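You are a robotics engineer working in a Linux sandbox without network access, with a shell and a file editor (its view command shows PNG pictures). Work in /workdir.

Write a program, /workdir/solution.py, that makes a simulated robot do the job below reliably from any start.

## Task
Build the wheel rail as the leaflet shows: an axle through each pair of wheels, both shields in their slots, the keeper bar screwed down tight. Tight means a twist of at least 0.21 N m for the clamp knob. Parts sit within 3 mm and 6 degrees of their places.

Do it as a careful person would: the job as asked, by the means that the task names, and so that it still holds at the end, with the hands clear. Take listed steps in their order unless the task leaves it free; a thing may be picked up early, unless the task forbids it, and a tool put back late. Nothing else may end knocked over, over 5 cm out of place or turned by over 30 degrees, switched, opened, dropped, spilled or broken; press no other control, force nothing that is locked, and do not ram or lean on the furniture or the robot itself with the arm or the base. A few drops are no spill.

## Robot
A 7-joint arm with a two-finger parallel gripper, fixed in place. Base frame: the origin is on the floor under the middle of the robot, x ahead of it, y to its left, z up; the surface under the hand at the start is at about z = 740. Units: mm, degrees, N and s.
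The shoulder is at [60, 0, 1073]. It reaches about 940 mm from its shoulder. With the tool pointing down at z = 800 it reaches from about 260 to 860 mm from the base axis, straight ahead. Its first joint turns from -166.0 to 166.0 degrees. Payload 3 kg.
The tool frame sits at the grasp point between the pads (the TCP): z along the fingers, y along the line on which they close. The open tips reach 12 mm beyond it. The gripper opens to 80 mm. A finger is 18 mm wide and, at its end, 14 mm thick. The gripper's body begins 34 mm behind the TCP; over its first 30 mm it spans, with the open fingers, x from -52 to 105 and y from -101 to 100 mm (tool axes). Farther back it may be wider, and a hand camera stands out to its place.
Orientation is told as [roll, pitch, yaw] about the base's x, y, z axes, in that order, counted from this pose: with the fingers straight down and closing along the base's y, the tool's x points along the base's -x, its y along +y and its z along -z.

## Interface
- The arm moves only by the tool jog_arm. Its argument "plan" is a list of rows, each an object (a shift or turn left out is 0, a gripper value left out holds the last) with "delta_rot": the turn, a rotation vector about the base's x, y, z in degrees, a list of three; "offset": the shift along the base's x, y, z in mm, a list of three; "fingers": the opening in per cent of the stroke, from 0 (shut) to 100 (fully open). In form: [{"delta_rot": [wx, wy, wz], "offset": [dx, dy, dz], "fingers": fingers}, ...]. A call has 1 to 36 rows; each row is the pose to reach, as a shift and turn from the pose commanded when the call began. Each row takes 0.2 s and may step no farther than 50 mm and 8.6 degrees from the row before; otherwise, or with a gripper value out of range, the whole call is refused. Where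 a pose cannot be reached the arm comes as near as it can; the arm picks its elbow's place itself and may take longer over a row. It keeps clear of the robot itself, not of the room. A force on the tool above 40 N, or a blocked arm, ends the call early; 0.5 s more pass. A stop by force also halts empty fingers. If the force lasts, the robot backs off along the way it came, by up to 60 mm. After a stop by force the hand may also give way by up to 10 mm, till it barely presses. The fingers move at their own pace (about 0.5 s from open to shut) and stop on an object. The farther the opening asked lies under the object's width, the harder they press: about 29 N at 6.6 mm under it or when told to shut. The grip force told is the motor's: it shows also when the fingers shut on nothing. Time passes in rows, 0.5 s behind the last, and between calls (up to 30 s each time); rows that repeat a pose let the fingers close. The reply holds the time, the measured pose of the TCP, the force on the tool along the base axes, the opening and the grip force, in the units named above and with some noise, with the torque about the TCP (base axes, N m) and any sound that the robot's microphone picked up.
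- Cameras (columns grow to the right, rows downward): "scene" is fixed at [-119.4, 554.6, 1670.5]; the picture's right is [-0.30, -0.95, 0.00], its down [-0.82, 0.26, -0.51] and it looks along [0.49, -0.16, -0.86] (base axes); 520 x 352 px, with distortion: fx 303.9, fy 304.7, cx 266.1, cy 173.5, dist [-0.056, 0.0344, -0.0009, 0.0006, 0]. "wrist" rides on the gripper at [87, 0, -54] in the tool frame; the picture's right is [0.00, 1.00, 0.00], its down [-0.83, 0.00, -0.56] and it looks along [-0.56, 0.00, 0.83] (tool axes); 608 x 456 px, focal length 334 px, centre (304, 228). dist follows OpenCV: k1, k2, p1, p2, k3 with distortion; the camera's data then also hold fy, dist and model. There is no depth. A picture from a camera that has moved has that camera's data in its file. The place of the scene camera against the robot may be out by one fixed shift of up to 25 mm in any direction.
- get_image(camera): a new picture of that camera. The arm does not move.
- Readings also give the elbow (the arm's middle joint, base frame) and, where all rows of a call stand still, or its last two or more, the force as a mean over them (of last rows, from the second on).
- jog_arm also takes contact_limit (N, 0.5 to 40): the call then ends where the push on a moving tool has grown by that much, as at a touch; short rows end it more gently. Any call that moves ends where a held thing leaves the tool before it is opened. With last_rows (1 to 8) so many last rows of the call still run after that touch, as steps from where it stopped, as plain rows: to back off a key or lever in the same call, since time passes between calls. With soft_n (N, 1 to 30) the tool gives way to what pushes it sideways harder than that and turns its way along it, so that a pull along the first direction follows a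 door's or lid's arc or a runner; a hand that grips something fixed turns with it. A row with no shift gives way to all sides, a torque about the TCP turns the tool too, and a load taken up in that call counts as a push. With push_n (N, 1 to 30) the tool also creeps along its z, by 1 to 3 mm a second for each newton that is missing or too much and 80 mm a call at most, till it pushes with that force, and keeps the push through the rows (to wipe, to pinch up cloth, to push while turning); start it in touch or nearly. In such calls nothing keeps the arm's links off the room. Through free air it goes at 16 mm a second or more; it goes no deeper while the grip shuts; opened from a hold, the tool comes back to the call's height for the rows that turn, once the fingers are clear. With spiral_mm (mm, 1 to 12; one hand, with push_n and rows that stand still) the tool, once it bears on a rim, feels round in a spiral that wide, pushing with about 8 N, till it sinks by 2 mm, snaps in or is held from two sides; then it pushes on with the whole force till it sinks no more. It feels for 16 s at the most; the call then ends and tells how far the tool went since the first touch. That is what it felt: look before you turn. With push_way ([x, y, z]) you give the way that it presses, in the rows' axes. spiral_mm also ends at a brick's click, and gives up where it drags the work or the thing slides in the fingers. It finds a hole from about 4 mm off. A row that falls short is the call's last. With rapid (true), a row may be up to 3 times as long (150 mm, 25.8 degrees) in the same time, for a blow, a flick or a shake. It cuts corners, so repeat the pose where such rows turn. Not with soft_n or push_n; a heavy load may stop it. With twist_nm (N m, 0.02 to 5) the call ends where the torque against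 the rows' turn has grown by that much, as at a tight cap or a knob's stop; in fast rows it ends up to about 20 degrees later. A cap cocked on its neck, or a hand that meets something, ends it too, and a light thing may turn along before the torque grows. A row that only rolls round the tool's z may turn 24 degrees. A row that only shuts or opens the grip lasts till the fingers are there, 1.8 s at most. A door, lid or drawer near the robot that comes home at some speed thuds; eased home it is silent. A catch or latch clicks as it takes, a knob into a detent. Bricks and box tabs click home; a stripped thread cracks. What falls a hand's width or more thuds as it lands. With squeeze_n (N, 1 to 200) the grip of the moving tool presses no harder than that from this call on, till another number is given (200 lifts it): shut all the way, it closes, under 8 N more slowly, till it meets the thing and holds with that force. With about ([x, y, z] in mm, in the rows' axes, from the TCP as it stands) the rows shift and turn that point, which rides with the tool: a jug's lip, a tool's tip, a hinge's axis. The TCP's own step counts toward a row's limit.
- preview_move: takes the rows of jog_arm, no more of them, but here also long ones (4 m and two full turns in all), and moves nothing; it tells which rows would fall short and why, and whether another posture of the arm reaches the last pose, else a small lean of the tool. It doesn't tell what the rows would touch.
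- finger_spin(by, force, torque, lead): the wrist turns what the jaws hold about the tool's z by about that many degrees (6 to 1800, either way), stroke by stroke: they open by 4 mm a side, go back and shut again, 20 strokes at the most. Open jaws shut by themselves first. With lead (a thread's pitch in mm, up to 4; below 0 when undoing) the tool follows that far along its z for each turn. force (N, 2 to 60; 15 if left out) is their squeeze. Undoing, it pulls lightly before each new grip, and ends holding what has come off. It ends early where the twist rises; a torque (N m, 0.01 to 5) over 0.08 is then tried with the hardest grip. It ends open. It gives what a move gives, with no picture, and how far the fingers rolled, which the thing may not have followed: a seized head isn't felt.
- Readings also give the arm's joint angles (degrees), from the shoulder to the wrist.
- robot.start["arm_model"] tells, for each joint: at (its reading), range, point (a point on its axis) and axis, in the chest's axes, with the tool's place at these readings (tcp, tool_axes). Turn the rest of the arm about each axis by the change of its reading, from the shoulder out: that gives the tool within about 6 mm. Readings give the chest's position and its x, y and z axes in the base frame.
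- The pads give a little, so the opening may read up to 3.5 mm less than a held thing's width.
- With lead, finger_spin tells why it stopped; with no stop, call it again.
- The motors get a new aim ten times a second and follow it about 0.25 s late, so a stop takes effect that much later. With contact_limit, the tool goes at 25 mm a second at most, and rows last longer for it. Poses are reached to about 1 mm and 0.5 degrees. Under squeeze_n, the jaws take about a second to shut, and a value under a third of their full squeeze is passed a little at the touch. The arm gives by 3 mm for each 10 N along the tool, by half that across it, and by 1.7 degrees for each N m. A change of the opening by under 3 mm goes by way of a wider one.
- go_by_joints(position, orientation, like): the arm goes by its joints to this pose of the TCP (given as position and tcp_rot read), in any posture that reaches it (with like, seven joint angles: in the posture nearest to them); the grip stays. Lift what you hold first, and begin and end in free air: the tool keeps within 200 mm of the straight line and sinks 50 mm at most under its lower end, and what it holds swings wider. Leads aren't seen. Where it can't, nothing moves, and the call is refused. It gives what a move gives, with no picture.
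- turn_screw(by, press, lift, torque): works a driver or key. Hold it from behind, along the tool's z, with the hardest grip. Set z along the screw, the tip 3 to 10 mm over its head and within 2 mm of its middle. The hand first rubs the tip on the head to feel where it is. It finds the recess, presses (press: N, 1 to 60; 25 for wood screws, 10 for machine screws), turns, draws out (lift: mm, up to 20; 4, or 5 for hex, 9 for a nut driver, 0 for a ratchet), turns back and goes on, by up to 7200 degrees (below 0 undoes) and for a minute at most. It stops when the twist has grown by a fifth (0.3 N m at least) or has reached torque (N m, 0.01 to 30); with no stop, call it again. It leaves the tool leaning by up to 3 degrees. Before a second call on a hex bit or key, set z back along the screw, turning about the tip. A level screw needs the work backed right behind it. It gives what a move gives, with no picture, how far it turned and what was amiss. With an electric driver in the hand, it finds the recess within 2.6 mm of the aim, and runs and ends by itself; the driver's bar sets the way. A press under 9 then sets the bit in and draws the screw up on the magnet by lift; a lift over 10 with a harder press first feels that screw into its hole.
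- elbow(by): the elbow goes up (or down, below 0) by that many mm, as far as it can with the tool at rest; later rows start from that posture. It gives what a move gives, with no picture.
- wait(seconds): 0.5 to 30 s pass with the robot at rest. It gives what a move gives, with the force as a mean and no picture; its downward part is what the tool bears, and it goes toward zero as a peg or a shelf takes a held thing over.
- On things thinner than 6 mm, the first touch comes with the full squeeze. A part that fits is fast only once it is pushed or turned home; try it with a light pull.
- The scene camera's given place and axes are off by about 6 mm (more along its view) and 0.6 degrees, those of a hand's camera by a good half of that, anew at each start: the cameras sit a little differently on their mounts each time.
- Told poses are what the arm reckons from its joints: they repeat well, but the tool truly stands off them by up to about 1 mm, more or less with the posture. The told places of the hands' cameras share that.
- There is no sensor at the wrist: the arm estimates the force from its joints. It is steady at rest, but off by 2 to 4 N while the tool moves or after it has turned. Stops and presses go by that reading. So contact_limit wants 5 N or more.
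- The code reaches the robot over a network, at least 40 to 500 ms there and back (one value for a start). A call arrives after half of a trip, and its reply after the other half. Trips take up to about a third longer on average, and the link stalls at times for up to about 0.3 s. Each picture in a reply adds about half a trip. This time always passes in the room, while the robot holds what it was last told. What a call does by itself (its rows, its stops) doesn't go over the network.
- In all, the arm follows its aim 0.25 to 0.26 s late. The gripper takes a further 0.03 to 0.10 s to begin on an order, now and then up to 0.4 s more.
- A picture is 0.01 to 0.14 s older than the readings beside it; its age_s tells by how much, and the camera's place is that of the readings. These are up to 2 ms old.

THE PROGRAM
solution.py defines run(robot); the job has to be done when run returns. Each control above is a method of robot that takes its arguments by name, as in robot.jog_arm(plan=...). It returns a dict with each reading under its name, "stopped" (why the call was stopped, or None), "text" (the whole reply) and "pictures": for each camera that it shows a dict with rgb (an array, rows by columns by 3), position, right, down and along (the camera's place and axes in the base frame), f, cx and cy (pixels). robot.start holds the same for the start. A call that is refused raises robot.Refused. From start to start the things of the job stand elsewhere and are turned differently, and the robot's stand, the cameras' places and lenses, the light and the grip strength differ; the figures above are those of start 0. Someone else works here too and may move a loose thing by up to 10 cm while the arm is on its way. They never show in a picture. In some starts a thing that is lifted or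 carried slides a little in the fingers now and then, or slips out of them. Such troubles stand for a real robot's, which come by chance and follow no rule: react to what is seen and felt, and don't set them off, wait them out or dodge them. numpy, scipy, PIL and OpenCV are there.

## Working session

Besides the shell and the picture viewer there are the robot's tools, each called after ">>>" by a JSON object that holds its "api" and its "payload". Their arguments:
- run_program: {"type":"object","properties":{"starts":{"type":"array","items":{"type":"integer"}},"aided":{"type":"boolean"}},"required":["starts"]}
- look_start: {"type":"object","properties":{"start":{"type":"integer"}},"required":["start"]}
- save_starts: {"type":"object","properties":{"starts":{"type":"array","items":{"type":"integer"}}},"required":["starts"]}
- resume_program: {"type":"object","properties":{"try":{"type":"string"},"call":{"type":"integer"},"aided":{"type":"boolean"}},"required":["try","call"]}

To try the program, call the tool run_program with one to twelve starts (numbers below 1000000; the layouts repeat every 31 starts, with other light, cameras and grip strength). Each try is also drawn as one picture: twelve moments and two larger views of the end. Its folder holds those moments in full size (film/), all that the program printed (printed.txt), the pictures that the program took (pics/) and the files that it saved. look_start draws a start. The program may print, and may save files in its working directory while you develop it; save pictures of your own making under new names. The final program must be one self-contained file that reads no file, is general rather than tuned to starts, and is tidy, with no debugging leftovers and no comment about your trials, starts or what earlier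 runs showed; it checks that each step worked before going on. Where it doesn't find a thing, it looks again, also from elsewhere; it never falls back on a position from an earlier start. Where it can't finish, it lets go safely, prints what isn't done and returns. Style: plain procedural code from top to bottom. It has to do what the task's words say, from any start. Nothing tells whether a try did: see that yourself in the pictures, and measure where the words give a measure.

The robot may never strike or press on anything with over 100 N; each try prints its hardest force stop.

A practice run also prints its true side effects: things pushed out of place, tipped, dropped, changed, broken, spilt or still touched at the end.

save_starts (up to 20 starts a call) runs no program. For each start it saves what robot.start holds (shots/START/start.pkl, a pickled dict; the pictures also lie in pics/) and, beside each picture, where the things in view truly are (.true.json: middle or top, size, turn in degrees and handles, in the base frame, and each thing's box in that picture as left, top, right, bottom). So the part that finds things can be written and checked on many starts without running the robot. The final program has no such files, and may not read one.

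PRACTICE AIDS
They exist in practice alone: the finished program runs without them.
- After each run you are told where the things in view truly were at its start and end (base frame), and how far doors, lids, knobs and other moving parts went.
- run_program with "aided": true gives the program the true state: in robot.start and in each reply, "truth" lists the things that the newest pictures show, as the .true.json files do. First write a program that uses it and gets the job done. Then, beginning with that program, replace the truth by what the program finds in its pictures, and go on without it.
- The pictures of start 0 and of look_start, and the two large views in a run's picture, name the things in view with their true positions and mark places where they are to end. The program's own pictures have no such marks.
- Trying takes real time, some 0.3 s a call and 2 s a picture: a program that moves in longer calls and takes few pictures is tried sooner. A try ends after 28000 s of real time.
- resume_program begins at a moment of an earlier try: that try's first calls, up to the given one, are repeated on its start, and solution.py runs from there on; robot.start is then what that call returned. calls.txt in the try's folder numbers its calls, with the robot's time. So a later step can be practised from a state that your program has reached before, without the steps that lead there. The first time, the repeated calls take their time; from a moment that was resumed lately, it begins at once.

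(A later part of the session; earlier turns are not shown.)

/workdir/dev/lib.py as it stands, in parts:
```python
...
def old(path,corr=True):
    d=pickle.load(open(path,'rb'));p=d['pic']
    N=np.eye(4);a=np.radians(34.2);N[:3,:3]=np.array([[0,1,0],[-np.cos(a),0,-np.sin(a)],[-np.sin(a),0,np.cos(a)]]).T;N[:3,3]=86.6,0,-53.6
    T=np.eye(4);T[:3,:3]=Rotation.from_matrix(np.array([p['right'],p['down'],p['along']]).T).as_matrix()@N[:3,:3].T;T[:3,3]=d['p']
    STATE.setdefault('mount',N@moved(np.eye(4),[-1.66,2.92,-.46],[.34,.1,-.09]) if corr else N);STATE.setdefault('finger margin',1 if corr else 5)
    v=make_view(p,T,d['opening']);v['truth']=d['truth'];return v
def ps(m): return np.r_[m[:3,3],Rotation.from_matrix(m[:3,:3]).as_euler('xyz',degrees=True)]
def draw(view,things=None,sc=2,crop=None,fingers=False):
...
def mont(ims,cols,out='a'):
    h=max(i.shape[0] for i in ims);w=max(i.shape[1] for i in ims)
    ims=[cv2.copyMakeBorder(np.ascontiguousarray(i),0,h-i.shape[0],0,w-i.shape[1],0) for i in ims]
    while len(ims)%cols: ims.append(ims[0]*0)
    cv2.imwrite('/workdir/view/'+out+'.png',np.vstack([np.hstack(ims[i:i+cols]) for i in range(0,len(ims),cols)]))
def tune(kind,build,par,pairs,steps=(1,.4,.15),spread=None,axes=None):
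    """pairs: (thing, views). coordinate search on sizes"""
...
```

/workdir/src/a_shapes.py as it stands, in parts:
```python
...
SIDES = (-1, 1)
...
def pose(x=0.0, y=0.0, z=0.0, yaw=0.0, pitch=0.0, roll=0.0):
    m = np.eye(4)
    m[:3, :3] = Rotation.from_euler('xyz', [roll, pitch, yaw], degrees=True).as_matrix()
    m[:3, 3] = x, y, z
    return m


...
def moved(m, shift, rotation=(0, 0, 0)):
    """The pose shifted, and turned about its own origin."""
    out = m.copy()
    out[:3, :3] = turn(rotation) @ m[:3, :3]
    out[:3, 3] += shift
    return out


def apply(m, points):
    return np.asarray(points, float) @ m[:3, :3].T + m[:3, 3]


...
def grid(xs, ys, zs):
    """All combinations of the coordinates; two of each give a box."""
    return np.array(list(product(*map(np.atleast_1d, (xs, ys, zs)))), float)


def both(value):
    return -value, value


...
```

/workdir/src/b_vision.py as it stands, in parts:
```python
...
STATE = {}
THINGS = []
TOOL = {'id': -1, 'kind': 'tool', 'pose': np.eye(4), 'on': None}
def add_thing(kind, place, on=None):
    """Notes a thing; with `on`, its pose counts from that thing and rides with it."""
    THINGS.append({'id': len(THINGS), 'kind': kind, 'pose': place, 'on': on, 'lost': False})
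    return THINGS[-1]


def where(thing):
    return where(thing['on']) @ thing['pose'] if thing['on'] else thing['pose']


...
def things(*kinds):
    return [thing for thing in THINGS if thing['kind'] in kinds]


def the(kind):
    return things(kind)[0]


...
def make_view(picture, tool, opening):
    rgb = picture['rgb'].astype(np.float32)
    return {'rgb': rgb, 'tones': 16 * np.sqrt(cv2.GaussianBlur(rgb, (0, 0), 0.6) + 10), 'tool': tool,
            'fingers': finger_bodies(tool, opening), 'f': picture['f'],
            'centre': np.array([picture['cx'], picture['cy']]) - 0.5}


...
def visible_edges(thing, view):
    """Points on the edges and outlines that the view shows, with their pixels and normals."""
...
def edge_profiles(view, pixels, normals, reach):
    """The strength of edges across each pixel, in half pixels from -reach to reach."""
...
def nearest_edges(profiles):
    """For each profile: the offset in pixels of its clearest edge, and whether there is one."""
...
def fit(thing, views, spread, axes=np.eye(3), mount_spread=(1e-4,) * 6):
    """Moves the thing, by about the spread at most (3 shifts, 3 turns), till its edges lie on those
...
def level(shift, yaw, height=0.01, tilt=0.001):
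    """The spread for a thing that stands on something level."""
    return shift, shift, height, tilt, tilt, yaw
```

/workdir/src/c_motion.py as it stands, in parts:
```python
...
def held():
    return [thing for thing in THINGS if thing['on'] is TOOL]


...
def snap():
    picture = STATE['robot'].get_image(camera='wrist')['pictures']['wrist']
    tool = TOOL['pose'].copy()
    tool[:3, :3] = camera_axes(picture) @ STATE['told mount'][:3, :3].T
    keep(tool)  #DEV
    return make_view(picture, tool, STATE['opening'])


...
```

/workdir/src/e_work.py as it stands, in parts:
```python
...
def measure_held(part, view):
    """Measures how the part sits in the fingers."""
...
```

>>> {"api": "run_program", "payload": {"starts": [0,13,19,9]}}

```text
start 0: the program ran to its end; ended at 289 s after 148 calls; force stops 0; side effects: none; picture: runs/013_start0/film.png
truly, at the start (base frame, mm): wheel rail frame middle [472.0, 481.0, 764.0], turned -40.0 degrees; rail wheel middle [56.0, 639.0, 779.0], turned -61.0 degrees; rail wheel middle [99.0, 562.0, 779.0], turned -61.0 degrees; rail wheel middle [110.0, 669.0, 779.0], turned -61.0 degrees; rail wheel middle [153.0, 593.0, 779.0], turned -61.0 degrees; rail wheel middle [164.0, 700.0, 779.0], turned -61.0 degrees; rail wheel middle [207.0, 623.0, 779.0], turned -61.0 degrees; rail wheel middle [218.0, 730.0, 779.0], turned -61.0 degrees; rail wheel middle [261.0, 653.0, 779.0], turned -61.0 degrees; steel axle middle [594.0, 249.0, 766.0], turned -43.0 degrees; steel axle middle [626.0, 219.0, 766.0], turned -43.0 degrees; steel axle middle [658.0, 189.0, 766.0], turned -43.0 degrees; steel axle middle [691.0, 159.0, 766.0], turned -43.0 degrees; side shield middle [287.0, 287.0, 768.0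], turned -45.0 degrees; side shield middle [317.0, 317.0, 768.0], turned -45.0 degrees; keeper bar middle [392.0, 389.0, 759.0], turned 140.0 degrees
truly, at the end (base frame, mm): wheel rail frame middle [472.0, 481.0, 764.0], turned -40.0 degrees; rail wheel middle [462.0, 515.0, 783.0], turned -40.0 degrees; rail wheel middle [411.0, 558.0, 783.0], turned -40.0 degrees; rail wheel middle [510.0, 474.0, 783.0], turned -40.0 degrees; rail wheel middle [386.0, 528.0, 783.0], turned -40.0 degrees; rail wheel middle [560.0, 433.0, 783.0], turned -40.0 degrees; rail wheel middle [437.0, 486.0, 783.0], turned -40.0 degrees; rail wheel middle [534.0, 403.0, 783.0], turned -40.0 degrees; rail wheel middle [486.0, 445.0, 783.0], turned -40.0 degrees; steel axle middle [399.0, 543.0, 784.0], turned -40.0 degrees; side shield middle [287.0, 287.0, 768.0], turned -45.0 degrees; side shield middle [317.0, 317.0, 768.0], turned -45.0 degrees; keeper bar middle [392.0, 389.0, 759.0], turned 140.0 degrees; clamp knob middle [810.0, 271.0, 751.0], turned -32.0 degrees; leaflet middle [577.0, 687.0, 873.0], turned -39.0 degrees; shield board middle [318.0, 318.0, 750.0], turned -45.0 degrees
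284 TROUBLE the axle is not where it should be clock: 283.9 position: [412.1, 557.7, 882.2] tcp_rot: [0.0, -0.2, 49.5] ft_force: [0.8, 1.9, -0.6] mean
FAILED the axle is not where it should be

start 13: the program ran to its end; ended at 36 s after 18 calls; force stops 0; side effects: none; picture: runs/013_start13/film.png
truly, at the start (base frame, mm): wheel rail frame middle [590.0, 418.0, 764.0], turned -49.0 degrees; rail wheel middle [157.0, 607.0, 779.0], turned -40.0 degrees; rail wheel middle [224.0, 550.0, 779.0], turned -40.0 degrees; rail wheel middle [197.0, 654.0, 779.0], turned -40.0 degrees; rail wheel middle [264.0, 597.0, 779.0], turned -40.0 degrees; rail wheel middle [237.0, 701.0, 779.0], turned -40.0 degrees; rail wheel middle [304.0, 644.0, 779.0], turned -40.0 degrees; rail wheel middle [277.0, 749.0, 779.0], turned -40.0 degrees; rail wheel middle [344.0, 692.0, 779.0], turned -40.0 degrees; steel axle middle [780.0, 252.0, 766.0], turned -36.0 degrees; steel axle middle [815.0, 226.0, 766.0], turned -36.0 degrees; steel axle middle [851.0, 200.0, 766.0], turned -36.0 degrees; steel axle middle [886.0, 173.0, 766.0], turned -36.0 degrees; side shield middle [362.0, 307.0, 768.0], turned -53.0 degrees; side shield middle [396.0, 332.0, 768.0], turned -53.0 degrees; keeper bar middle [431.0, 358.0, 764.0], turned -53.0 degrees
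truly, at the end (base frame, mm): wheel rail frame middle [590.0, 418.0, 764.0], turned -49.0 degrees; rail wheel middle [157.0, 607.0, 779.0], turned -40.0 degrees; rail wheel middle [224.0, 550.0, 779.0], turned -40.0 degrees; rail wheel middle [197.0, 654.0, 779.0], turned -40.0 degrees; rail wheel middle [264.0, 597.0, 779.0], turned -40.0 degrees; rail wheel middle [237.0, 701.0, 779.0], turned -40.0 degrees; rail wheel middle [304.0, 644.0, 779.0], turned -40.0 degrees; rail wheel middle [277.0, 749.0, 779.0], turned -40.0 degrees; rail wheel middle [344.0, 692.0, 779.0], turned -40.0 degrees; steel axle middle [780.0, 252.0, 766.0], turned -36.0 degrees; steel axle middle [815.0, 226.0, 766.0], turned -36.0 degrees; steel axle middle [851.0, 200.0, 766.0], turned -36.0 degrees; steel axle middle [886.0, 173.0, 766.0], turned -36.0 degrees; side shield middle [362.0, 307.0, 768.0], turned -53.0 degrees; side shield middle [396.0, 332.0, 768.0], turned -53.0 degrees; keeper bar middle [431.0, 358.0, 764.0], turned -53.0 degrees
FAILED the frame does not show where it was seen

start 19: the program ran to its end; ended at 418 s after 292 calls; force stops 0; side effects: side shield is still touched; picture: runs/013_start19/film.png
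truly, at the start (base frame, mm): wheel rail frame middle [507.0, 417.0, 764.0], turned -46.0 degrees; rail wheel middle [197.0, 690.0, 779.0], turned -39.0 degrees; rail wheel middle [265.0, 634.0, 779.0], turned -39.0 degrees; rail wheel middle [237.0, 738.0, 779.0], turned -39.0 degrees; rail wheel middle [305.0, 682.0, 779.0], turned -39.0 degrees; rail wheel middle [276.0, 786.0, 779.0], turned -39.0 degrees; rail wheel middle [344.0, 731.0, 779.0], turned -39.0 degrees; rail wheel middle [315.0, 834.0, 779.0], turned -39.0 degrees; rail wheel middle [383.0, 779.0, 779.0], turned -39.0 degrees; steel axle middle [690.0, 235.0, 766.0], turned -48.0 degrees; steel axle middle [719.0, 203.0, 766.0], turned -48.0 degrees; steel axle middle [749.0, 170.0, 766.0], turned -48.0 degrees; steel axle middle [778.0, 137.0, 766.0], turned -48.0 degrees; side shield middle [325.0, 309.0, 768.0], turned -49.0 degrees; side shield middle [357.0, 337.0, 768.0], turned -49.0 degrees; keeper bar middle [390.0, 366.0, 764.0], turned -49.0 degrees
truly, at the end (base frame, mm): wheel rail frame middle [507.0, 417.0, 764.0], turned -46.0 degrees; rail wheel middle [426.0, 472.0, 783.0], turned -46.0 degrees; rail wheel middle [455.0, 499.0, 783.0], turned -46.0 degrees; rail wheel middle [470.0, 426.0, 783.0], turned -46.0 degrees; rail wheel middle [499.0, 453.0, 783.0], turned -46.0 degrees; rail wheel middle [515.0, 380.0, 783.0], turned -46.0 degrees; rail wheel middle [543.0, 407.0, 783.0], turned -46.0 degrees; rail wheel middle [559.0, 333.0, 783.0], turned -46.0 degrees; rail wheel middle [588.0, 360.0, 783.0], turned -46.0 degrees; steel axle middle [440.0, 486.0, 784.0], turned -46.0 degrees; steel axle middle [485.0, 440.0, 784.0], turned -46.0 degrees; steel axle middle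 [529.0, 393.0, 784.0], turned -46.0 degrees; steel axle middle [573.0, 347.0, 784.0], turned -46.0 degrees; side shield middle [325.0, 309.0, 928.0], turned -49.0 degrees; side shield middle [357.0, 337.0, 768.0], turned -49.0 degrees; keeper bar middle [390.0, 366.0, 764.0], turned -49.0 degrees
86 TROUBLE the wheel is not in its seat clock: 86.1 position: [498.5, 454.1, 882.1] tcp_rot: [-0.2, 0.0, 133.9] ft_force: [-0.1, -0.7, -0.5] torque: [
141 TROUBLE the wheel is not in its seat clock: 141.0 position: [542.4, 407.9, 881.6] tcp_rot: [-0.4, -0.1, 133.7] ft_force: [-1.2, 0.5, -0.8] torque:
182 TROUBLE the wheel is not in its seat clock: 181.5 position: [514.5, 380.2, 882.3] tcp_rot: [0.0, -0.2, 133.5] ft_force: [-2.0, 1.0, -0.5] torque: 
416 TROUBLE the hand has no room to put the shield in clock: 415.8 position: [325.8, 308.6, 809.2] tcp_rot: [0.0, -0.1, 131.0] ft_force: [-0.7, -1.0, 
FAILED the hand has no room to put the shield in

start 9: the program ran to its end; ended at 45 s after 26 calls; force stops 0; side effects: none; picture: runs/013_start9/film.png
truly, at the start (base frame, mm): wheel rail frame middle [692.0, -15.0, 764.0], turned -92.0 degrees; rail wheel middle [522.0, 326.0, 779.0], turned -84.0 degrees; rail wheel middle [531.0, 239.0, 779.0], turned -84.0 degrees; rail wheel middle [584.0, 332.0, 779.0], turned -84.0 degrees; rail wheel middle [593.0, 245.0, 779.0], turned -84.0 degrees; rail wheel middle [646.0, 339.0, 779.0], turned -84.0 degrees; rail wheel middle [655.0, 251.0, 779.0], turned -84.0 degrees; rail wheel middle [708.0, 345.0, 779.0], turned -84.0 degrees; rail wheel middle [716.0, 257.0, 779.0], turned -84.0 degrees; steel axle middle [725.0, -294.0, 766.0], turned -93.0 degrees; steel axle middle [724.0, -338.0, 766.0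], turned -93.0 degrees; steel axle middle [722.0, -382.0, 766.0], turned -93.0 degrees; steel axle middle [720.0, -426.0, 766.0], turned -93.0 degrees; side shield middle [480.0, -33.0, 768.0], turned -93.0 degrees; side shield middle [522.0, -35.0, 768.0], turned -93.0 degrees; keeper bar middle [566.0, -38.0, 764.0], turned -93.0 degrees
truly, at the end (base frame, mm): wheel rail frame middle [692.0, -15.0, 764.0], turned -92.0 degrees; rail wheel middle [522.0, 326.0, 779.0], turned -84.0 degrees; rail wheel middle [532.0, 239.0, 779.0], turned -84.0 degrees; rail wheel middle [584.0, 332.0, 779.0], turned -84.0 degrees; rail wheel middle [593.0, 245.0, 779.0], turned -84.0 degrees; rail wheel middle [646.0, 339.0, 779.0], turned -84.0 degrees; rail wheel middle [655.0, 251.0, 779.0], turned -84.0 degrees; rail wheel middle [708.0, 345.0, 779.0], turned -84.0 degrees; rail wheel middle [716.0, 257.0, 779.0], turned -84.0 degrees; steel axle middle [725.0, -294.0, 766.0], turned -93.0 degrees; steel axle middle [724.0, -338.0, 766.0], turned -93.0 degrees; steel axle middle [722.0, -382.0, 766.0], turned -93.0 degrees; steel axle middle [720.0, -426.0, 766.0], turned -93.0 degrees; side shield middle [480.0, -33.0, 768.0], turned -93.0 degrees; side shield middle [522.0, -35.0, 768.0], turned -93.0 degrees; clamp knob middle [644.0, -305.0, 759.0], turned -37.0 degrees
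43 TROUBLE the wheel has slipped in the fingers clock: 43.4 position: [531.8, 238.3, 820.7] tcp_rot: [0.0, 0.1, 95.7] ft_force: [-0.4, 0.5, 1.4] torqu
FAILED a move fell short (stopped in row 1: the held thing left the tool; the commanded pose is now the measured one)
```

```bash
cd /workdir; grep -v '    \.' runs/013_start13/log.txt | grep -v pic; tail -12 runs/013_start9/log.txt | cut -c1-330; grep -h calibrate runs/013_start{0,9,19}/log.txt; grep -v '    \.' runs/013_start19/log.txt | grep -v 'pic\|locate' | sed -n 4,75p
```

```text
17 locate frame 0.83 0.44 [592.3 419.8 740.0 0.00 -0.00 -48.7]
17 locate wheel tray 0.83 0.47 [249.8 654.5 740.0 -0.00 0.00 -39.9]
17 locate axle board 0.89 0.43 [837.0 214.6 740.0 0.00 0.00 -36.0]
17 locate shield tray 0.79 0.45 [384.3 320.8 740.0 0.00 -0.00 -53.2]
17 locate leaflet 0.91 0.56 [768.1 476.2 740.0 -0.00 0.00 -43.9]
17 locate keeper 0.95 0.37 [435.9 358.6 740.0 0.00 0.00 -53.8]
17 locate knob 0.95 0.50 [780.1 150.8 740.0 -0.00 0.00 -139.7]
17 locate knob 0.92 0.40 [732.3 10.9 740.0 0.00 -0.00 -138.4]
35 calibrate 0.50 [595.2 418.3 741.7 0.02 0.02 -49.3] [1.27 3.06 -3.43 0.25 -0.58 0.55]
35 calibrate 0.50 [595.1 418.4 742.4 0.04 0.04 -49.5] [1.91 3.45 -4.22 0.27 -0.71 0.72]
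35 calibrate 0.50 [595.0 418.5 742.5 0.06 0.06 -49.5] [2.07 3.36 -4.28 0.25 -0.74 0.78]
42 gripped wheel 19.60 [-0.29 0.41 -0.04] [528.3 26.9 801.3 68.7 -0.00 0.00]
43     . 4  [531.8 238.3 820.7] [0.21 -0.22 -0.62] [-0.05 -0.00 0.08] [-0.4, 0.5, 1.4] 0.00 0.00 31.10 [2, 24, 22, 130, -19, 28, -55] 
43 TROUBLE the wheel has slipped in the fingers clock: 43.4
position: [531.8, 238.3, 820.7]
tcp_rot: [0.0, 0.1, 95.7]
ft_force: [-0.4, 0.5, 1.4]
torque: [-0.13, 0.04, 0.0]
opening: 0.0
grip_force: 31.1
joint angles: [2.6, 24.2, 22.5, 130.7, -19.5, 
43   pic 11
45     . 6  [532.2 239.0 821.8] [0.55 0.54 -128.2] [0.08 -0.09 0.05] [0.9, 3.3, 2.0] -0.10 0.00 31.10 [2, 24, 22, 130, -19, 28, -55] ['stopped in row 1: the held thing left the tool; the commanded pose is now the measured one']
39 calibrate 0.69 [472.2 480.8 738.7 0.03 -0.03 -40.4] [-1.25 1.94 -4.10 0.10 -0.11 0.36]
39 calibrate 0.69 [472.2 480.8 738.8 0.05 -0.05 -40.4] [-1.20 1.97 -4.14 0.10 -0.13 0.38]
39 calibrate 0.68 [472.2 480.8 738.7 0.07 -0.05 -40.4] [-1.19 1.96 -4.13 0.10 -0.13 0.37]
32 calibrate 0.86 [691.9 -15.6 740.2 0.05 0.02 -92.4] [-0.33 1.49 7.45 0.34 0.09 0.01]
32 calibrate 0.87 [691.9 -15.6 740.2 0.10 0.02 -92.4] [-0.40 1.44 7.50 0.33 0.11 0.01]
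32 calibrate 0.87 [691.9 -15.6 740.2 0.13 0.02 -92.4] [-0.40 1.41 7.50 0.32 0.11 0.01]
30 calibrate 0.85 [507.0 417.0 740.6 0.06 0.05 -46.3] [-0.34 2.30 7.34 0.02 -0.10 0.16]
30 calibrate 0.84 [507.0 417.1 740.6 0.12 0.07 -46.3] [-0.37 2.20 7.41 0.00 -0.09 0.17]
30 calibrate 0.84 [507.1 417.1 740.6 0.17 0.08 -46.3] [-0.38 2.15 7.41 -0.01 -0.09 0.17]
30 wheel tray 0.87 [289.1 737.2 740.0 0.00 0.00 -39.3]
30 axle board 0.91 [734.0 186.6 740.0 0.00 0.00 -48.2]
30 shield tray 0.80 [340.5 323.7 740.0 -0.00 -0.00 -48.8]
30 leaflet 0.54 [663.5 537.4 740.0 -0.00 -0.00 -57.4]
30 keeper 0.92 [389.5 366.5 747.1 -0.00 -0.00 -48.8]
30 knob 0.90 [664.8 33.7 748.3 -0.00 -0.00 -125.9]
30 knob 0.85 [803.0 -6.33 741.5 0.00 0.00 -126.5]
30 ==== STEP wheel [-96.0 19.8 43.3 0.00 0.00 0.00]
35 part wheel 0.96 1.00 [2.19 -1.08 0.04 0.00 -0.00 0.02]
39 gripped wheel 19.70 [0.13 0.02 0.06] [667.5 72.1 801.3 68.6 0.00 -0.00]
43 held wheel 0.86 [0.94 -0.02 -1.93] [-0.02 -0.00 0.02]
43 frame 0.80 [0.14 -0.12 0.00 0.00 -0.00 -0.01]
44 entry [0.32 -0.25 -37.2 0.21 -0.02 0.21]
47 lowered 0.00 1.38
50 frame 0.83 [-0.20 -0.25 0.00 0.00 -0.00 -0.02]
50 part wheel 0.95 0.82 [1.09 0.57 0.89 -0.00 -0.00 -0.29]
50 ==== STEP wheel [-96.0 -19.8 43.3 0.00 0.00 0.00]
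52 part wheel 0.91 0.92 [2.22 -1.48 0.02 -0.00 -0.00 -0.09]
57 gripped wheel 19.70 [-0.05 0.17 0.18] [703.9 78.8 801.3 61.8 0.00 -0.00]
61 held wheel 0.86 [1.24 -0.02 -2.17] [-0.10 -0.00 0.06]
61 frame 0.83 [0.41 0.50 -0.00 -0.00 0.00 0.06]
62 entry [-0.52 -0.75 -36.6 -0.27 0.08 0.09]
65 lowered 0.00 1.32
68 frame 0.84 [-0.31 -0.09 -0.00 0.00 -0.00 -0.06]
68 part wheel 0.94 0.82 [1.56 0.52 0.63 -0.00 0.00 0.00]
68 ==== STEP wheel [-32.0 19.8 43.3 0.00 0.00 0.00]
71 part wheel 0.91 0.92 [2.17 -1.31 0.03 -0.00 0.00 0.27]
75 gripped wheel 19.70 [-0.32 0.10 -0.04] [725.3 70.3 801.3 70.7 0.00 -0.00]
79 held wheel 0.85 [1.28 0.02 -1.73] [-0.08 -0.00 0.06]
79 frame 0.78 [0.20 -0.15 0.00 0.00 -0.00 -0.02]
81 entry [0.40 -0.09 -36.5 -0.05 0.08 -0.18]
84 lowered 0.00 1.27
86 frame 0.80 [0.02 0.15 -0.00 0.00 -0.00 -0.01]
86 part wheel 0.97 0.91 [1.92 0.19 1.06 -0.00 0.00 -0.10]
86 TROUBLE the wheel is not in its seat clock: 86.1
position: [498.5, 454.1, 882.1]
tcp_rot: [-0.2, 0.0, 133.9]
ft_force: [-0.1, -0.7, -0.5]
torque: [0.03, 0.2, -0.12]
opening: 24.8
grip_force: 0.0
joint angles: [32.4, 28.7, 14.5, 109.1, -1
89 part wheel 0.96 0.95 [-0.26 0.09 0.03 -0.00 -0.00 0.03]
93 gripped wheel 19.70 [0.17 0.18 -0.08] [631.7 45.8 807.1 87.8 0.07 -0.17]
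96 held wheel 0.88 [0.53 -0.12 -0.04] [-0.01 0.00 -0.01]
96 frame 0.76 [-0.26 -0.22 0.00 0.00 -0.00 -0.02]
97 entry [0.09 0.08 -36.8 0.12 0.08 -0.29]
100 lowered 0.00 0.83
103 frame 0.83 [0.01 0.21 -0.00 -0.00 0.00 0.01]
103 part wheel 0.90 0.91 [-0.46 0.36 1.44 0.00 0.00 -0.01]
103 ==== STEP wheel [-32.0 -19.8 43.3 0.00 0.00 0.00]
106 part wheel 0.90 0.92 [2.38 -1.39 0.03 0.00 0.00 0.20]
110 gripped wheel 19.70 [-0.24 -0.27 0.07] [759.2 76.6 801.3 64.3 0.00 -0.00]
115 held wheel 0.86 [1.49 -0.06 -2.31] [0.06 -0.00 -0.04]
115 frame 0.77 [0.21 0.22 -0.00 0.00 -0.00 -0.00]
117 entry [-0.34 -0.04 -36.4 0.09 -0.02 0.10]
119 lowered 0.00 1.46
122 frame 0.85 [-0.21 -0.22 0.00 -0.00 0.00 0.05]
122 part wheel 0.93 0.91 [1.41 0.68 0.93 -0.00 -0.00 -0.09]
122 ==== STEP wheel [32.0 19.8 43.3 0.00 0.00 0.00]
125 part wheel 0.89 1.00 [1.91 -1.10 0.04 0.00 -0.00 0.15]
129 gripped wheel 19.70 [-0.02 0.48 -0.04] [784.3 68.8 801.3 72.1 0.00 -0.00]
134 held wheel 0.72 [1.05 0.08 -1.75] [-0.12 -0.00 0.11]
134 frame 0.80 [0.11 0.00 0.00 0.00 -0.00 -0.05]
136 entry [-0.69 -0.07 -37.8 -0.09 -0.02 0.04]
138 lowered 0.00 1.28
141 frame 0.82 [-0.02 -0.11 0.00 -0.00 0.00 0.04]
141 part wheel 0.97 0.91 [1.95 0.26 1.09 -0.00 -0.00 -0.37]
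141 TROUBLE the wheel is not in its seat clock: 141.0
position: [542.4, 407.9, 881.6]
tcp_rot: [-0.4, -0.1, 133.7]
ft_force: [-1.2, 0.5, -0.8]
```

```bash
cd /workdir && cat >> dev/lib.py <<'E'
import json,os
def load(run,n,state=True):
    run=glob.glob(f'/workdir/runs/{run}')[0]
    d=pickle.load(open(f'{run}/v{n:03d}.pkl','rb'))
    fs=sorted(glob.glob(run+'/pics/*_wrist.png'));fs=[f for f in fs if not os.path.basename(f).startswith('000')]
    v=make_view({'rgb':cv2.imread(fs[n-1])[:,:,::-1],'f':333.8,'cx':304,'cy':228},d['tool'],d['opening'])
    if state:
        STATE.clear();STATE.update(d['state']);THINGS[:]=d['things'];TOOL['pose']=d['TOOL']['pose']
        for t in THINGS:
            if t['on'] and t['on']['id']==-1: t['on']=TOOL
    return v
def log(*a): print(*[ps(x) if getattr(x,'shape',0)==(4,4) else round(x,2) if isinstance(x,float) else x for x in a])
E
ls runs/013_start19/pics | head -5; cat > dev/t.py <<'E'
exec(open('dev/lib.py').read())
from scipy.optimize import least_squares
def full(fr,V,free):
    X=np.zeros(16)
    F=where(fr);M=STATE['mount']
    def pr(v,P,x):
        P=apply(moved(F,x[:3],x[3:6])@inv(F),P);l=apply(inv(v['tool']@M@moved(np.eye(4),x[6:9],x[9:12])),P);xy=l[:,:2]/l[:,2:]
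        return v['centre']+x[14:16]+v['f']*xy*(1+x[12]/100+x[13]/100*(xy**2).sum(1,keepdims=True))
    for reach in (5,3,2,2):
        obs=[]
        for v in V:
            P,q,n=visible_edges(fr,v);q=pr(v,P,X);o,k=nearest_edges(edge_profiles(v,q,n,reach));obs.append((v,P[k],(q+n*o[:,None])[k],n[k]))
        def res(y):
            x=X.copy();x[free]=y;return np.concatenate([((pr(v,P,x)-q)*n).sum(1) for v,P,q,n in obs])
        s=least_squares(res,X[free],loss='cauchy',f_scale=reach/4,x_scale='jac');X[free]=s.x
    print('  med',np.median(abs(s.fun)).round(3),X)
for s in (0,9,19,13):
    V=[load(f'013_start{s}',n) for n in (6,7,8,9)]
    if s!=13: load(f'013_start{s}',10)
    else: STATE['mount']=STATE['told mount']@pose(0,3,7);the('frame')['pose']=pose(590,418,740,-49);print(fit(the('frame'),V,level(3,1,2),mount_spread=(4,4,4,.5,.5,.5)),ps(inv(STATE['told mount'])@STATE['mount']))
    print(s)
    for free in (range(12),range(13),range(14),range(16)): full(the('frame'),V,list(free))
E
python dev/t.py
```

```text
000_scene.json
000_scene.png
000_wrist.json
000_wrist.png
002_wrist.json
0
  med 0.435 [ 0.02  0.01 -0.01  0.03 -0.03  0.01 -0.02 -0.03  0.01 -0.01  0.   -0.01  0.    0.    0.    0.  ]
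  med 0.438 [-0.    0.01  0.1   0.02 -0.02  0.   -0.    0.07  0.16  0.01  0.   -0.   -0.12  0.    0.    0.  ]
  med 0.428 [-0.01 -0.01  0.21  0.02 -0.    0.01 -0.04  0.2   0.22  0.04  0.02 -0.01 -0.32  0.34  0.    0.  ]
  med 0.426 [-0.02  0.    0.2   0.03 -0.    0.01  0.02  0.21  0.21  0.03  0.07 -0.01 -0.32  0.36  0.46  0.08]
9
  med 0.334 [ 0.03 -0.01 -0.01 -0.   -0.04 -0.    0.02 -0.04 -0.01 -0.01 -0.01  0.    0.    0.    0.    0.  ]
  med 0.328 [-0.05  0.1   0.48  0.03  0.05 -0.02  0.02  0.54  0.99  0.11  0.01  0.03 -0.8   0.    0.    0.  ]
  med 0.326 [-0.05  0.1   0.53  0.03  0.06 -0.02  0.03  0.6   1.    0.12  0.01  0.03 -0.88  0.14  0.    0.  ]
  med 0.328 [-0.03  0.09  0.31  0.03  0.04  0.    0.03  0.21  1.55  0.28  0.04  0.   -1.06  0.27  0.26 -1.51]
19
  med 0.359 [ 0.06  0.02 -0.07  0.09 -0.08  0.   -0.02 -0.19  0.03 -0.04  0.   -0.    0.    0.    0.    0.  ]
  med 0.361 [-0.13  0.01  0.59 -0.01  0.05 -0.03  0.    0.58  1.29  0.12  0.01  0.04 -1.02  0.    0.    0.  ]
  med 0.358 [-0.11  0.01  0.64  0.03  0.03 -0.03 -0.01  0.58  1.34  0.12  0.02  0.03 -1.15  0.22  0.    0.  ]
  med 0.341 [-0.02 -0.02  0.2   0.03 -0.    0.01 -0.09 -0.17  2.24  0.44 -0.01  0.   -1.41  0.44 -0.23 -3.  ]
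0.6660170888922201 [ 2.61 -0.51 -1.87  0.62  0.09 -0.51]
13
  med 0.371 [-1.02  0.77  1.32  0.02 -0.06 -0.78  2.12 -0.59 -2.05 -0.21 -0.36  0.66  0.    0.    0.    0.  ]
  med 0.369 [-1.05  0.77  1.56  0.03 -0.04 -0.79  2.13 -0.42 -1.88 -0.19 -0.36  0.68 -0.2   0.    0.    0.  ]
  med 0.355 [-1.05  0.77  1.75  0.03 -0.04 -0.81  2.16 -0.23 -1.96 -0.17 -0.37  0.69 -0.35  0.32  0.    0.  ]
  med 0.357 [-1.03  0.76  1.61  0.02 -0.05 -0.79  2.08 -0.41 -1.65 -0.06 -0.4   0.68 -0.43  0.38 -0.3  -0.83]
```

```bash
cd /workdir && cat > dev/t.py <<'E'
exec(open('dev/lib.py').read())
def pads(x,y0,y1,y2,z0,z1,g=80):
    return [grid(both(x),(g/2+y0,g/2+y1),(z0,z1))*[1,s,1] for s in SIDES]+[grid(both(x-.15),(g/2+y1,g/2+y2),(z0+.15,z1-.15))*[1,s,1] for s in SIDES]
par=dict(x=8.8,y0=0,y1=8.5,y2=13.3,z0=-8,z1=9.5)
STATE['mount'],F=pickle.load(open('dev/m2.pkl','rb'))
v=old('runs/007_start2/g80.pkl');v['fingers']=[]
t=add_thing('pads',v['tool'])
tune('pads',pads,par,[(t,[v])],(.4,.2,.1))
ims=[draw(v,[t],2.5,(60,30,560,150))]
for s in (0,9,19,13):
    V=[load(f'013_start{s}',n) for n in (1,2,3,4,5,6)]
    if s!=13: load(f'013_start{s}',10)
    else: STATE['mount']=STATE['told mount']@moved(np.eye(4),[4.7,-1.1,-3.9],[.41,-.27,.15])
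    THINGS.clear()
    for v in V: v['tool']=np.eye(4);v['fingers']=[]
    t=add_thing('pads',np.eye(4));print(s,fit(t,V,(3,3,3,.001,.001,.001)),ps(where(t)),fit(t,V,(1,1,1,1,1,1)),ps(where(t)))
    ims.append(draw(V[1],[t],2.5,(60,30,560,150)))
mont(ims[:4],1)
E
python dev/t.py; grep -h 'held wheel' runs/013_start0/log.txt | head -4
```

```text
pads {'x': 8.6, 'y0': 0.1, 'y1': 9.7, 'y2': 14.7, 'z0': -5.8, 'z1': 9.3}
   [524.2  416.3  913.9  179.95  -0.   -40.19] 0
0 0.5050125313283208 [-0.17  0.11  0.33 -0.   -0.    0.  ] 0.5108142493638677 [-0.18  0.13  0.33  0.02 -0.27  0.06]
9 0.5660493827160494 [ 0.08 -0.1  -0.28 -0.   -0.    0.  ] 0.5753676470588235 [ 0.1  -0.09 -0.31 -0.14 -0.22  0.08]
19 0.5539033457249071 [-0.04 -0.05 -0.67 -0.   -0.    0.  ] 0.5707257072570726 [-0.03 -0.07 -0.71 -0.18 -0.25 -0.01]
13 0.46602564102564104 [-0.16  0.21 -0.68  0.   -0.   -0.  ] 0.4955470737913486 [-0.16  0.2  -0.69  0.08 -0.15 -0.08]
56 held wheel 0.88 [0.11 0.19 0.30] [-0.03 -0.00 0.07]
81 held wheel 0.85 [-0.34 0.16 0.40] [0.02 0.00 0.02]
106 held wheel 0.82 [-1.05 0.15 0.32] [0.03 0.00 0.02]
130 held wheel 0.78 [-0.50 0.03 0.15] [0.11 0.00 -0.06]
```

View /workdir/view/a.png

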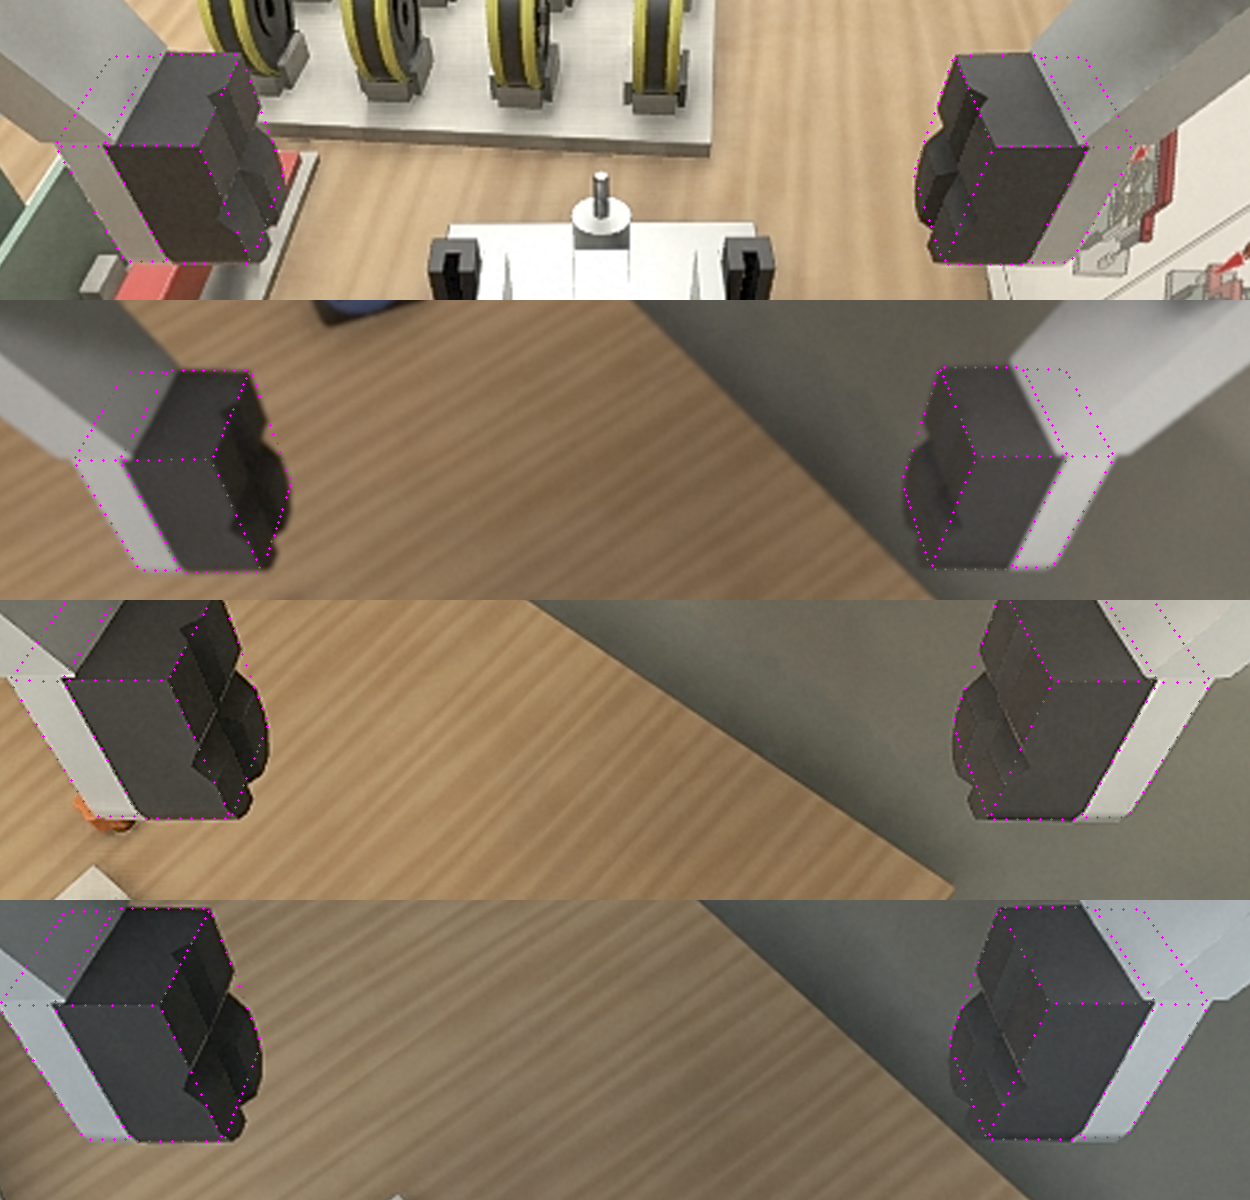

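```bash
cd /workdir && grep -v '    \.' runs/013_start0/log.txt | tail -28 | grep -v '^[a-z]'; grep -v '    \.' runs/013_start19/log.txt | grep -v '^[a-z]' | tail -76 | grep -v pic; grep -c pic runs/013_start{0,19}/log.txt; cat > dev/t.py <<'E'
exec(open('dev/lib.py').read())
ims=[]
for s in (0,19):
    v=load(f'013_start{s}',11);measure_held(held()[0],v);ims.append(draw(v,held(),3,(210,20,400,250)))
n=len(glob.glob('runs/013_start0/v*.pkl'))
v=load('013_start0',n);t=things('axle')[0];t['lost']=False;ims.append(draw(v,[t],3,(210,120,400,350)))
mont(ims,3)
E
python dev/t.py
```

```text
238 lowered 0.00 0.93
242   pic 33
242 frame 0.64 [-0.35 0.02 0.00 -0.00 -0.00 -0.03]
242 part wheel 0.80 1.00 [0.86 0.58 0.47 -0.00 0.00 0.17]
242 ==== STEP axle [-96.0 0.00 44.4 0.00 0.00 90.0]
247   pic 34
247 part axle 0.50 1 [0.05 0.92 -0.01 0.00 0.00 0.33]
253 gripped axle 7.00 [0.34 -0.01 -0.29] [588.6 25.0 766.3 22.7 -0.00 0.00]
259   pic 35
259 held axle 0.67 [-0.02 0.11 0.01] [-0.00 -0.04 0.01]
259 frame 0.64 [0.13 -0.47 0.00 -0.00 -0.00 -0.01]
266 axle in 0 0 50.17
274 axle on 0 0 50.39
280 axle home 55.31
284   pic 36
284 frame 0.69 [-0.07 0.78 -0.00 0.00 0.00 0.06]
284 part axle 0.12 1 [3.51 -0.12 0.00 0.00 0.00 0.01]
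284 TROUBLE the axle is not where it should be clock: 283.9
284   pic 37
287   pic 38
249 rack 0.57 [0.15 -0.05 0.00 -0.00 0.00 -0.10]
250 entry [5.80 0.02 -10.1 0.10 0.00 0.00]
252 lowered 0.00 8.11
257 lowered 1.20 0.01
262 part wheel 0.94 1.00 [1.38 -0.70 0.04 -0.00 -0.00 0.19]
266 gripped wheel 19.70 [-0.29 0.10 -0.54] [669.1 72.3 801.3 68.6 0.00 0.00]
272 held wheel 0.86 [1.23 -0.12 -1.68] [0.07 0.00 -0.06]
272 frame 0.82 [-0.36 0.36 -0.00 0.00 -0.00 -0.07]
273 entry [-0.34 0.16 -37.1 0.10 0.08 -0.21]
276 lowered 0.00 1.40
278 frame 0.82 [0.42 0.04 0.00 -0.00 0.00 0.05]
278 part wheel 0.91 0.91 [-0.40 0.71 1.74 -0.00 0.00 0.04]
278 ==== STEP axle [-96.0 0.00 44.4 0.00 0.00 90.0]
282 part axle 0.78 1 [-0.18 0.09 -0.00 -0.00 0.00 -0.10]
287 gripped axle 7.10 [-0.28 -0.08 -0.20] [672.5 20.5 766.3 21.2 0.00 0.00]
292 held axle 0.82 [-0.72 -0.05 -0.06] [-0.00 0.28 -0.01]
292 frame 0.78 [-0.37 -0.66 0.00 -0.00 0.00 0.04]
297 axle in 0 0 50.24
302 axle on 0 0 50.45
307 axle home 54.56
310 frame 0.84 [0.16 0.30 -0.00 -0.00 0.00 0.02]
310 part axle 0.85 1 [-0.75 -0.04 0.00 -0.00 0.00 0.02]
310 ==== STEP axle [-32.0 0.00 44.4 0.00 0.00 90.0]
314 part axle 0.62 1 [0.51 0.32 -0.01 0.00 -0.00 0.05]
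318 gripped axle 7.10 [-0.00 0.08 -0.29] [690.2 17.2 766.3 24.7 0.00 0.00]
323 held axle 0.67 [-0.11 -0.05 -0.06] [0.00 0.03 -0.01]
323 frame 0.84 [-0.19 -0.25 0.00 0.00 -0.00 -0.06]
328 axle in 0 0 50.23
334 axle on 0 0 49.88
339 axle home 55.26
342 frame 0.90 [-0.07 0.22 -0.00 -0.00 0.00 0.03]
342 part axle 0.67 1 [0.20 0.02 0.00 -0.00 -0.00 -0.02]
342 ==== STEP axle [32.0 0.00 44.4 0.00 0.00 90.0]
345 part axle 0.70 1 [0.74 0.31 -0.01 -0.00 0.00 -0.20]
350 gripped axle 7.10 [0.08 -0.18 0.01] [709.9 13.9 766.3 27.7 0.00 0.00]
354 held axle 0.68 [0.06 -0.06 -0.05] [-0.00 0.07 0.01]
354 frame 0.82 [0.07 -0.24 0.00 -0.00 0.00 0.00]
359 axle in 0 0 50.06
365 axle on 0 0 50.55
370 axle home 54.96
373 frame 0.90 [-0.13 0.44 -0.00 0.00 -0.00 -0.05]
373 part axle 0.74 1 [-0.28 -0.02 -0.00 0.00 0.00 0.02]
373 ==== STEP axle [96.0 0.00 44.4 0.00 0.00 90.0]
376 part axle 0.87 1 [0.73 0.62 -0.01 -0.00 0.00 -0.05]
380 gripped axle 7.10 [0.36 0.10 0.81] [731.4 10.9 766.3 30.8 0.00 0.00]
385 held axle 0.67 [-0.26 -0.03 -0.05] [0.00 0.05 -0.00]
385 frame 0.77 [0.46 -0.41 0.00 -0.00 0.00 0.09]
390 axle in 0 0 50.35
396 axle on 0 0 50.21
401 axle home 54.67
404 frame 0.80 [-0.43 0.42 -0.00 0.00 -0.00 -0.08]
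404 part axle 0.69 1 [-0.38 -0.17 -0.00 0.00 -0.00 0.04]
404 ==== STEP shield [0.00 50.5 35.0 0.00 0.00 0.00]
406 part shield 0.86 0.90 [1.66 0.62 -0.00 0.00 -0.00 0.09]
410 part shield 0.85 0.86 [0.05 -0.53 0.00 -0.00 -0.00 -0.08]
414 gripped shield 3.60 [-0.10 0.37 0.20] [407.3 49.3 789.3 81.9 -0.00 0.00]
416 TROUBLE the hand has no room to put the shield in clock: 415.8
runs/013_start0/log.txt:38
runs/013_start19/log.txt:65
held wheel 0.88 [0.11 0.19 0.3 ] [-0.03 -0.    0.07]
held wheel 0.86 [ 0.94 -0.02 -1.93] [-0.02 -0.    0.02]
```

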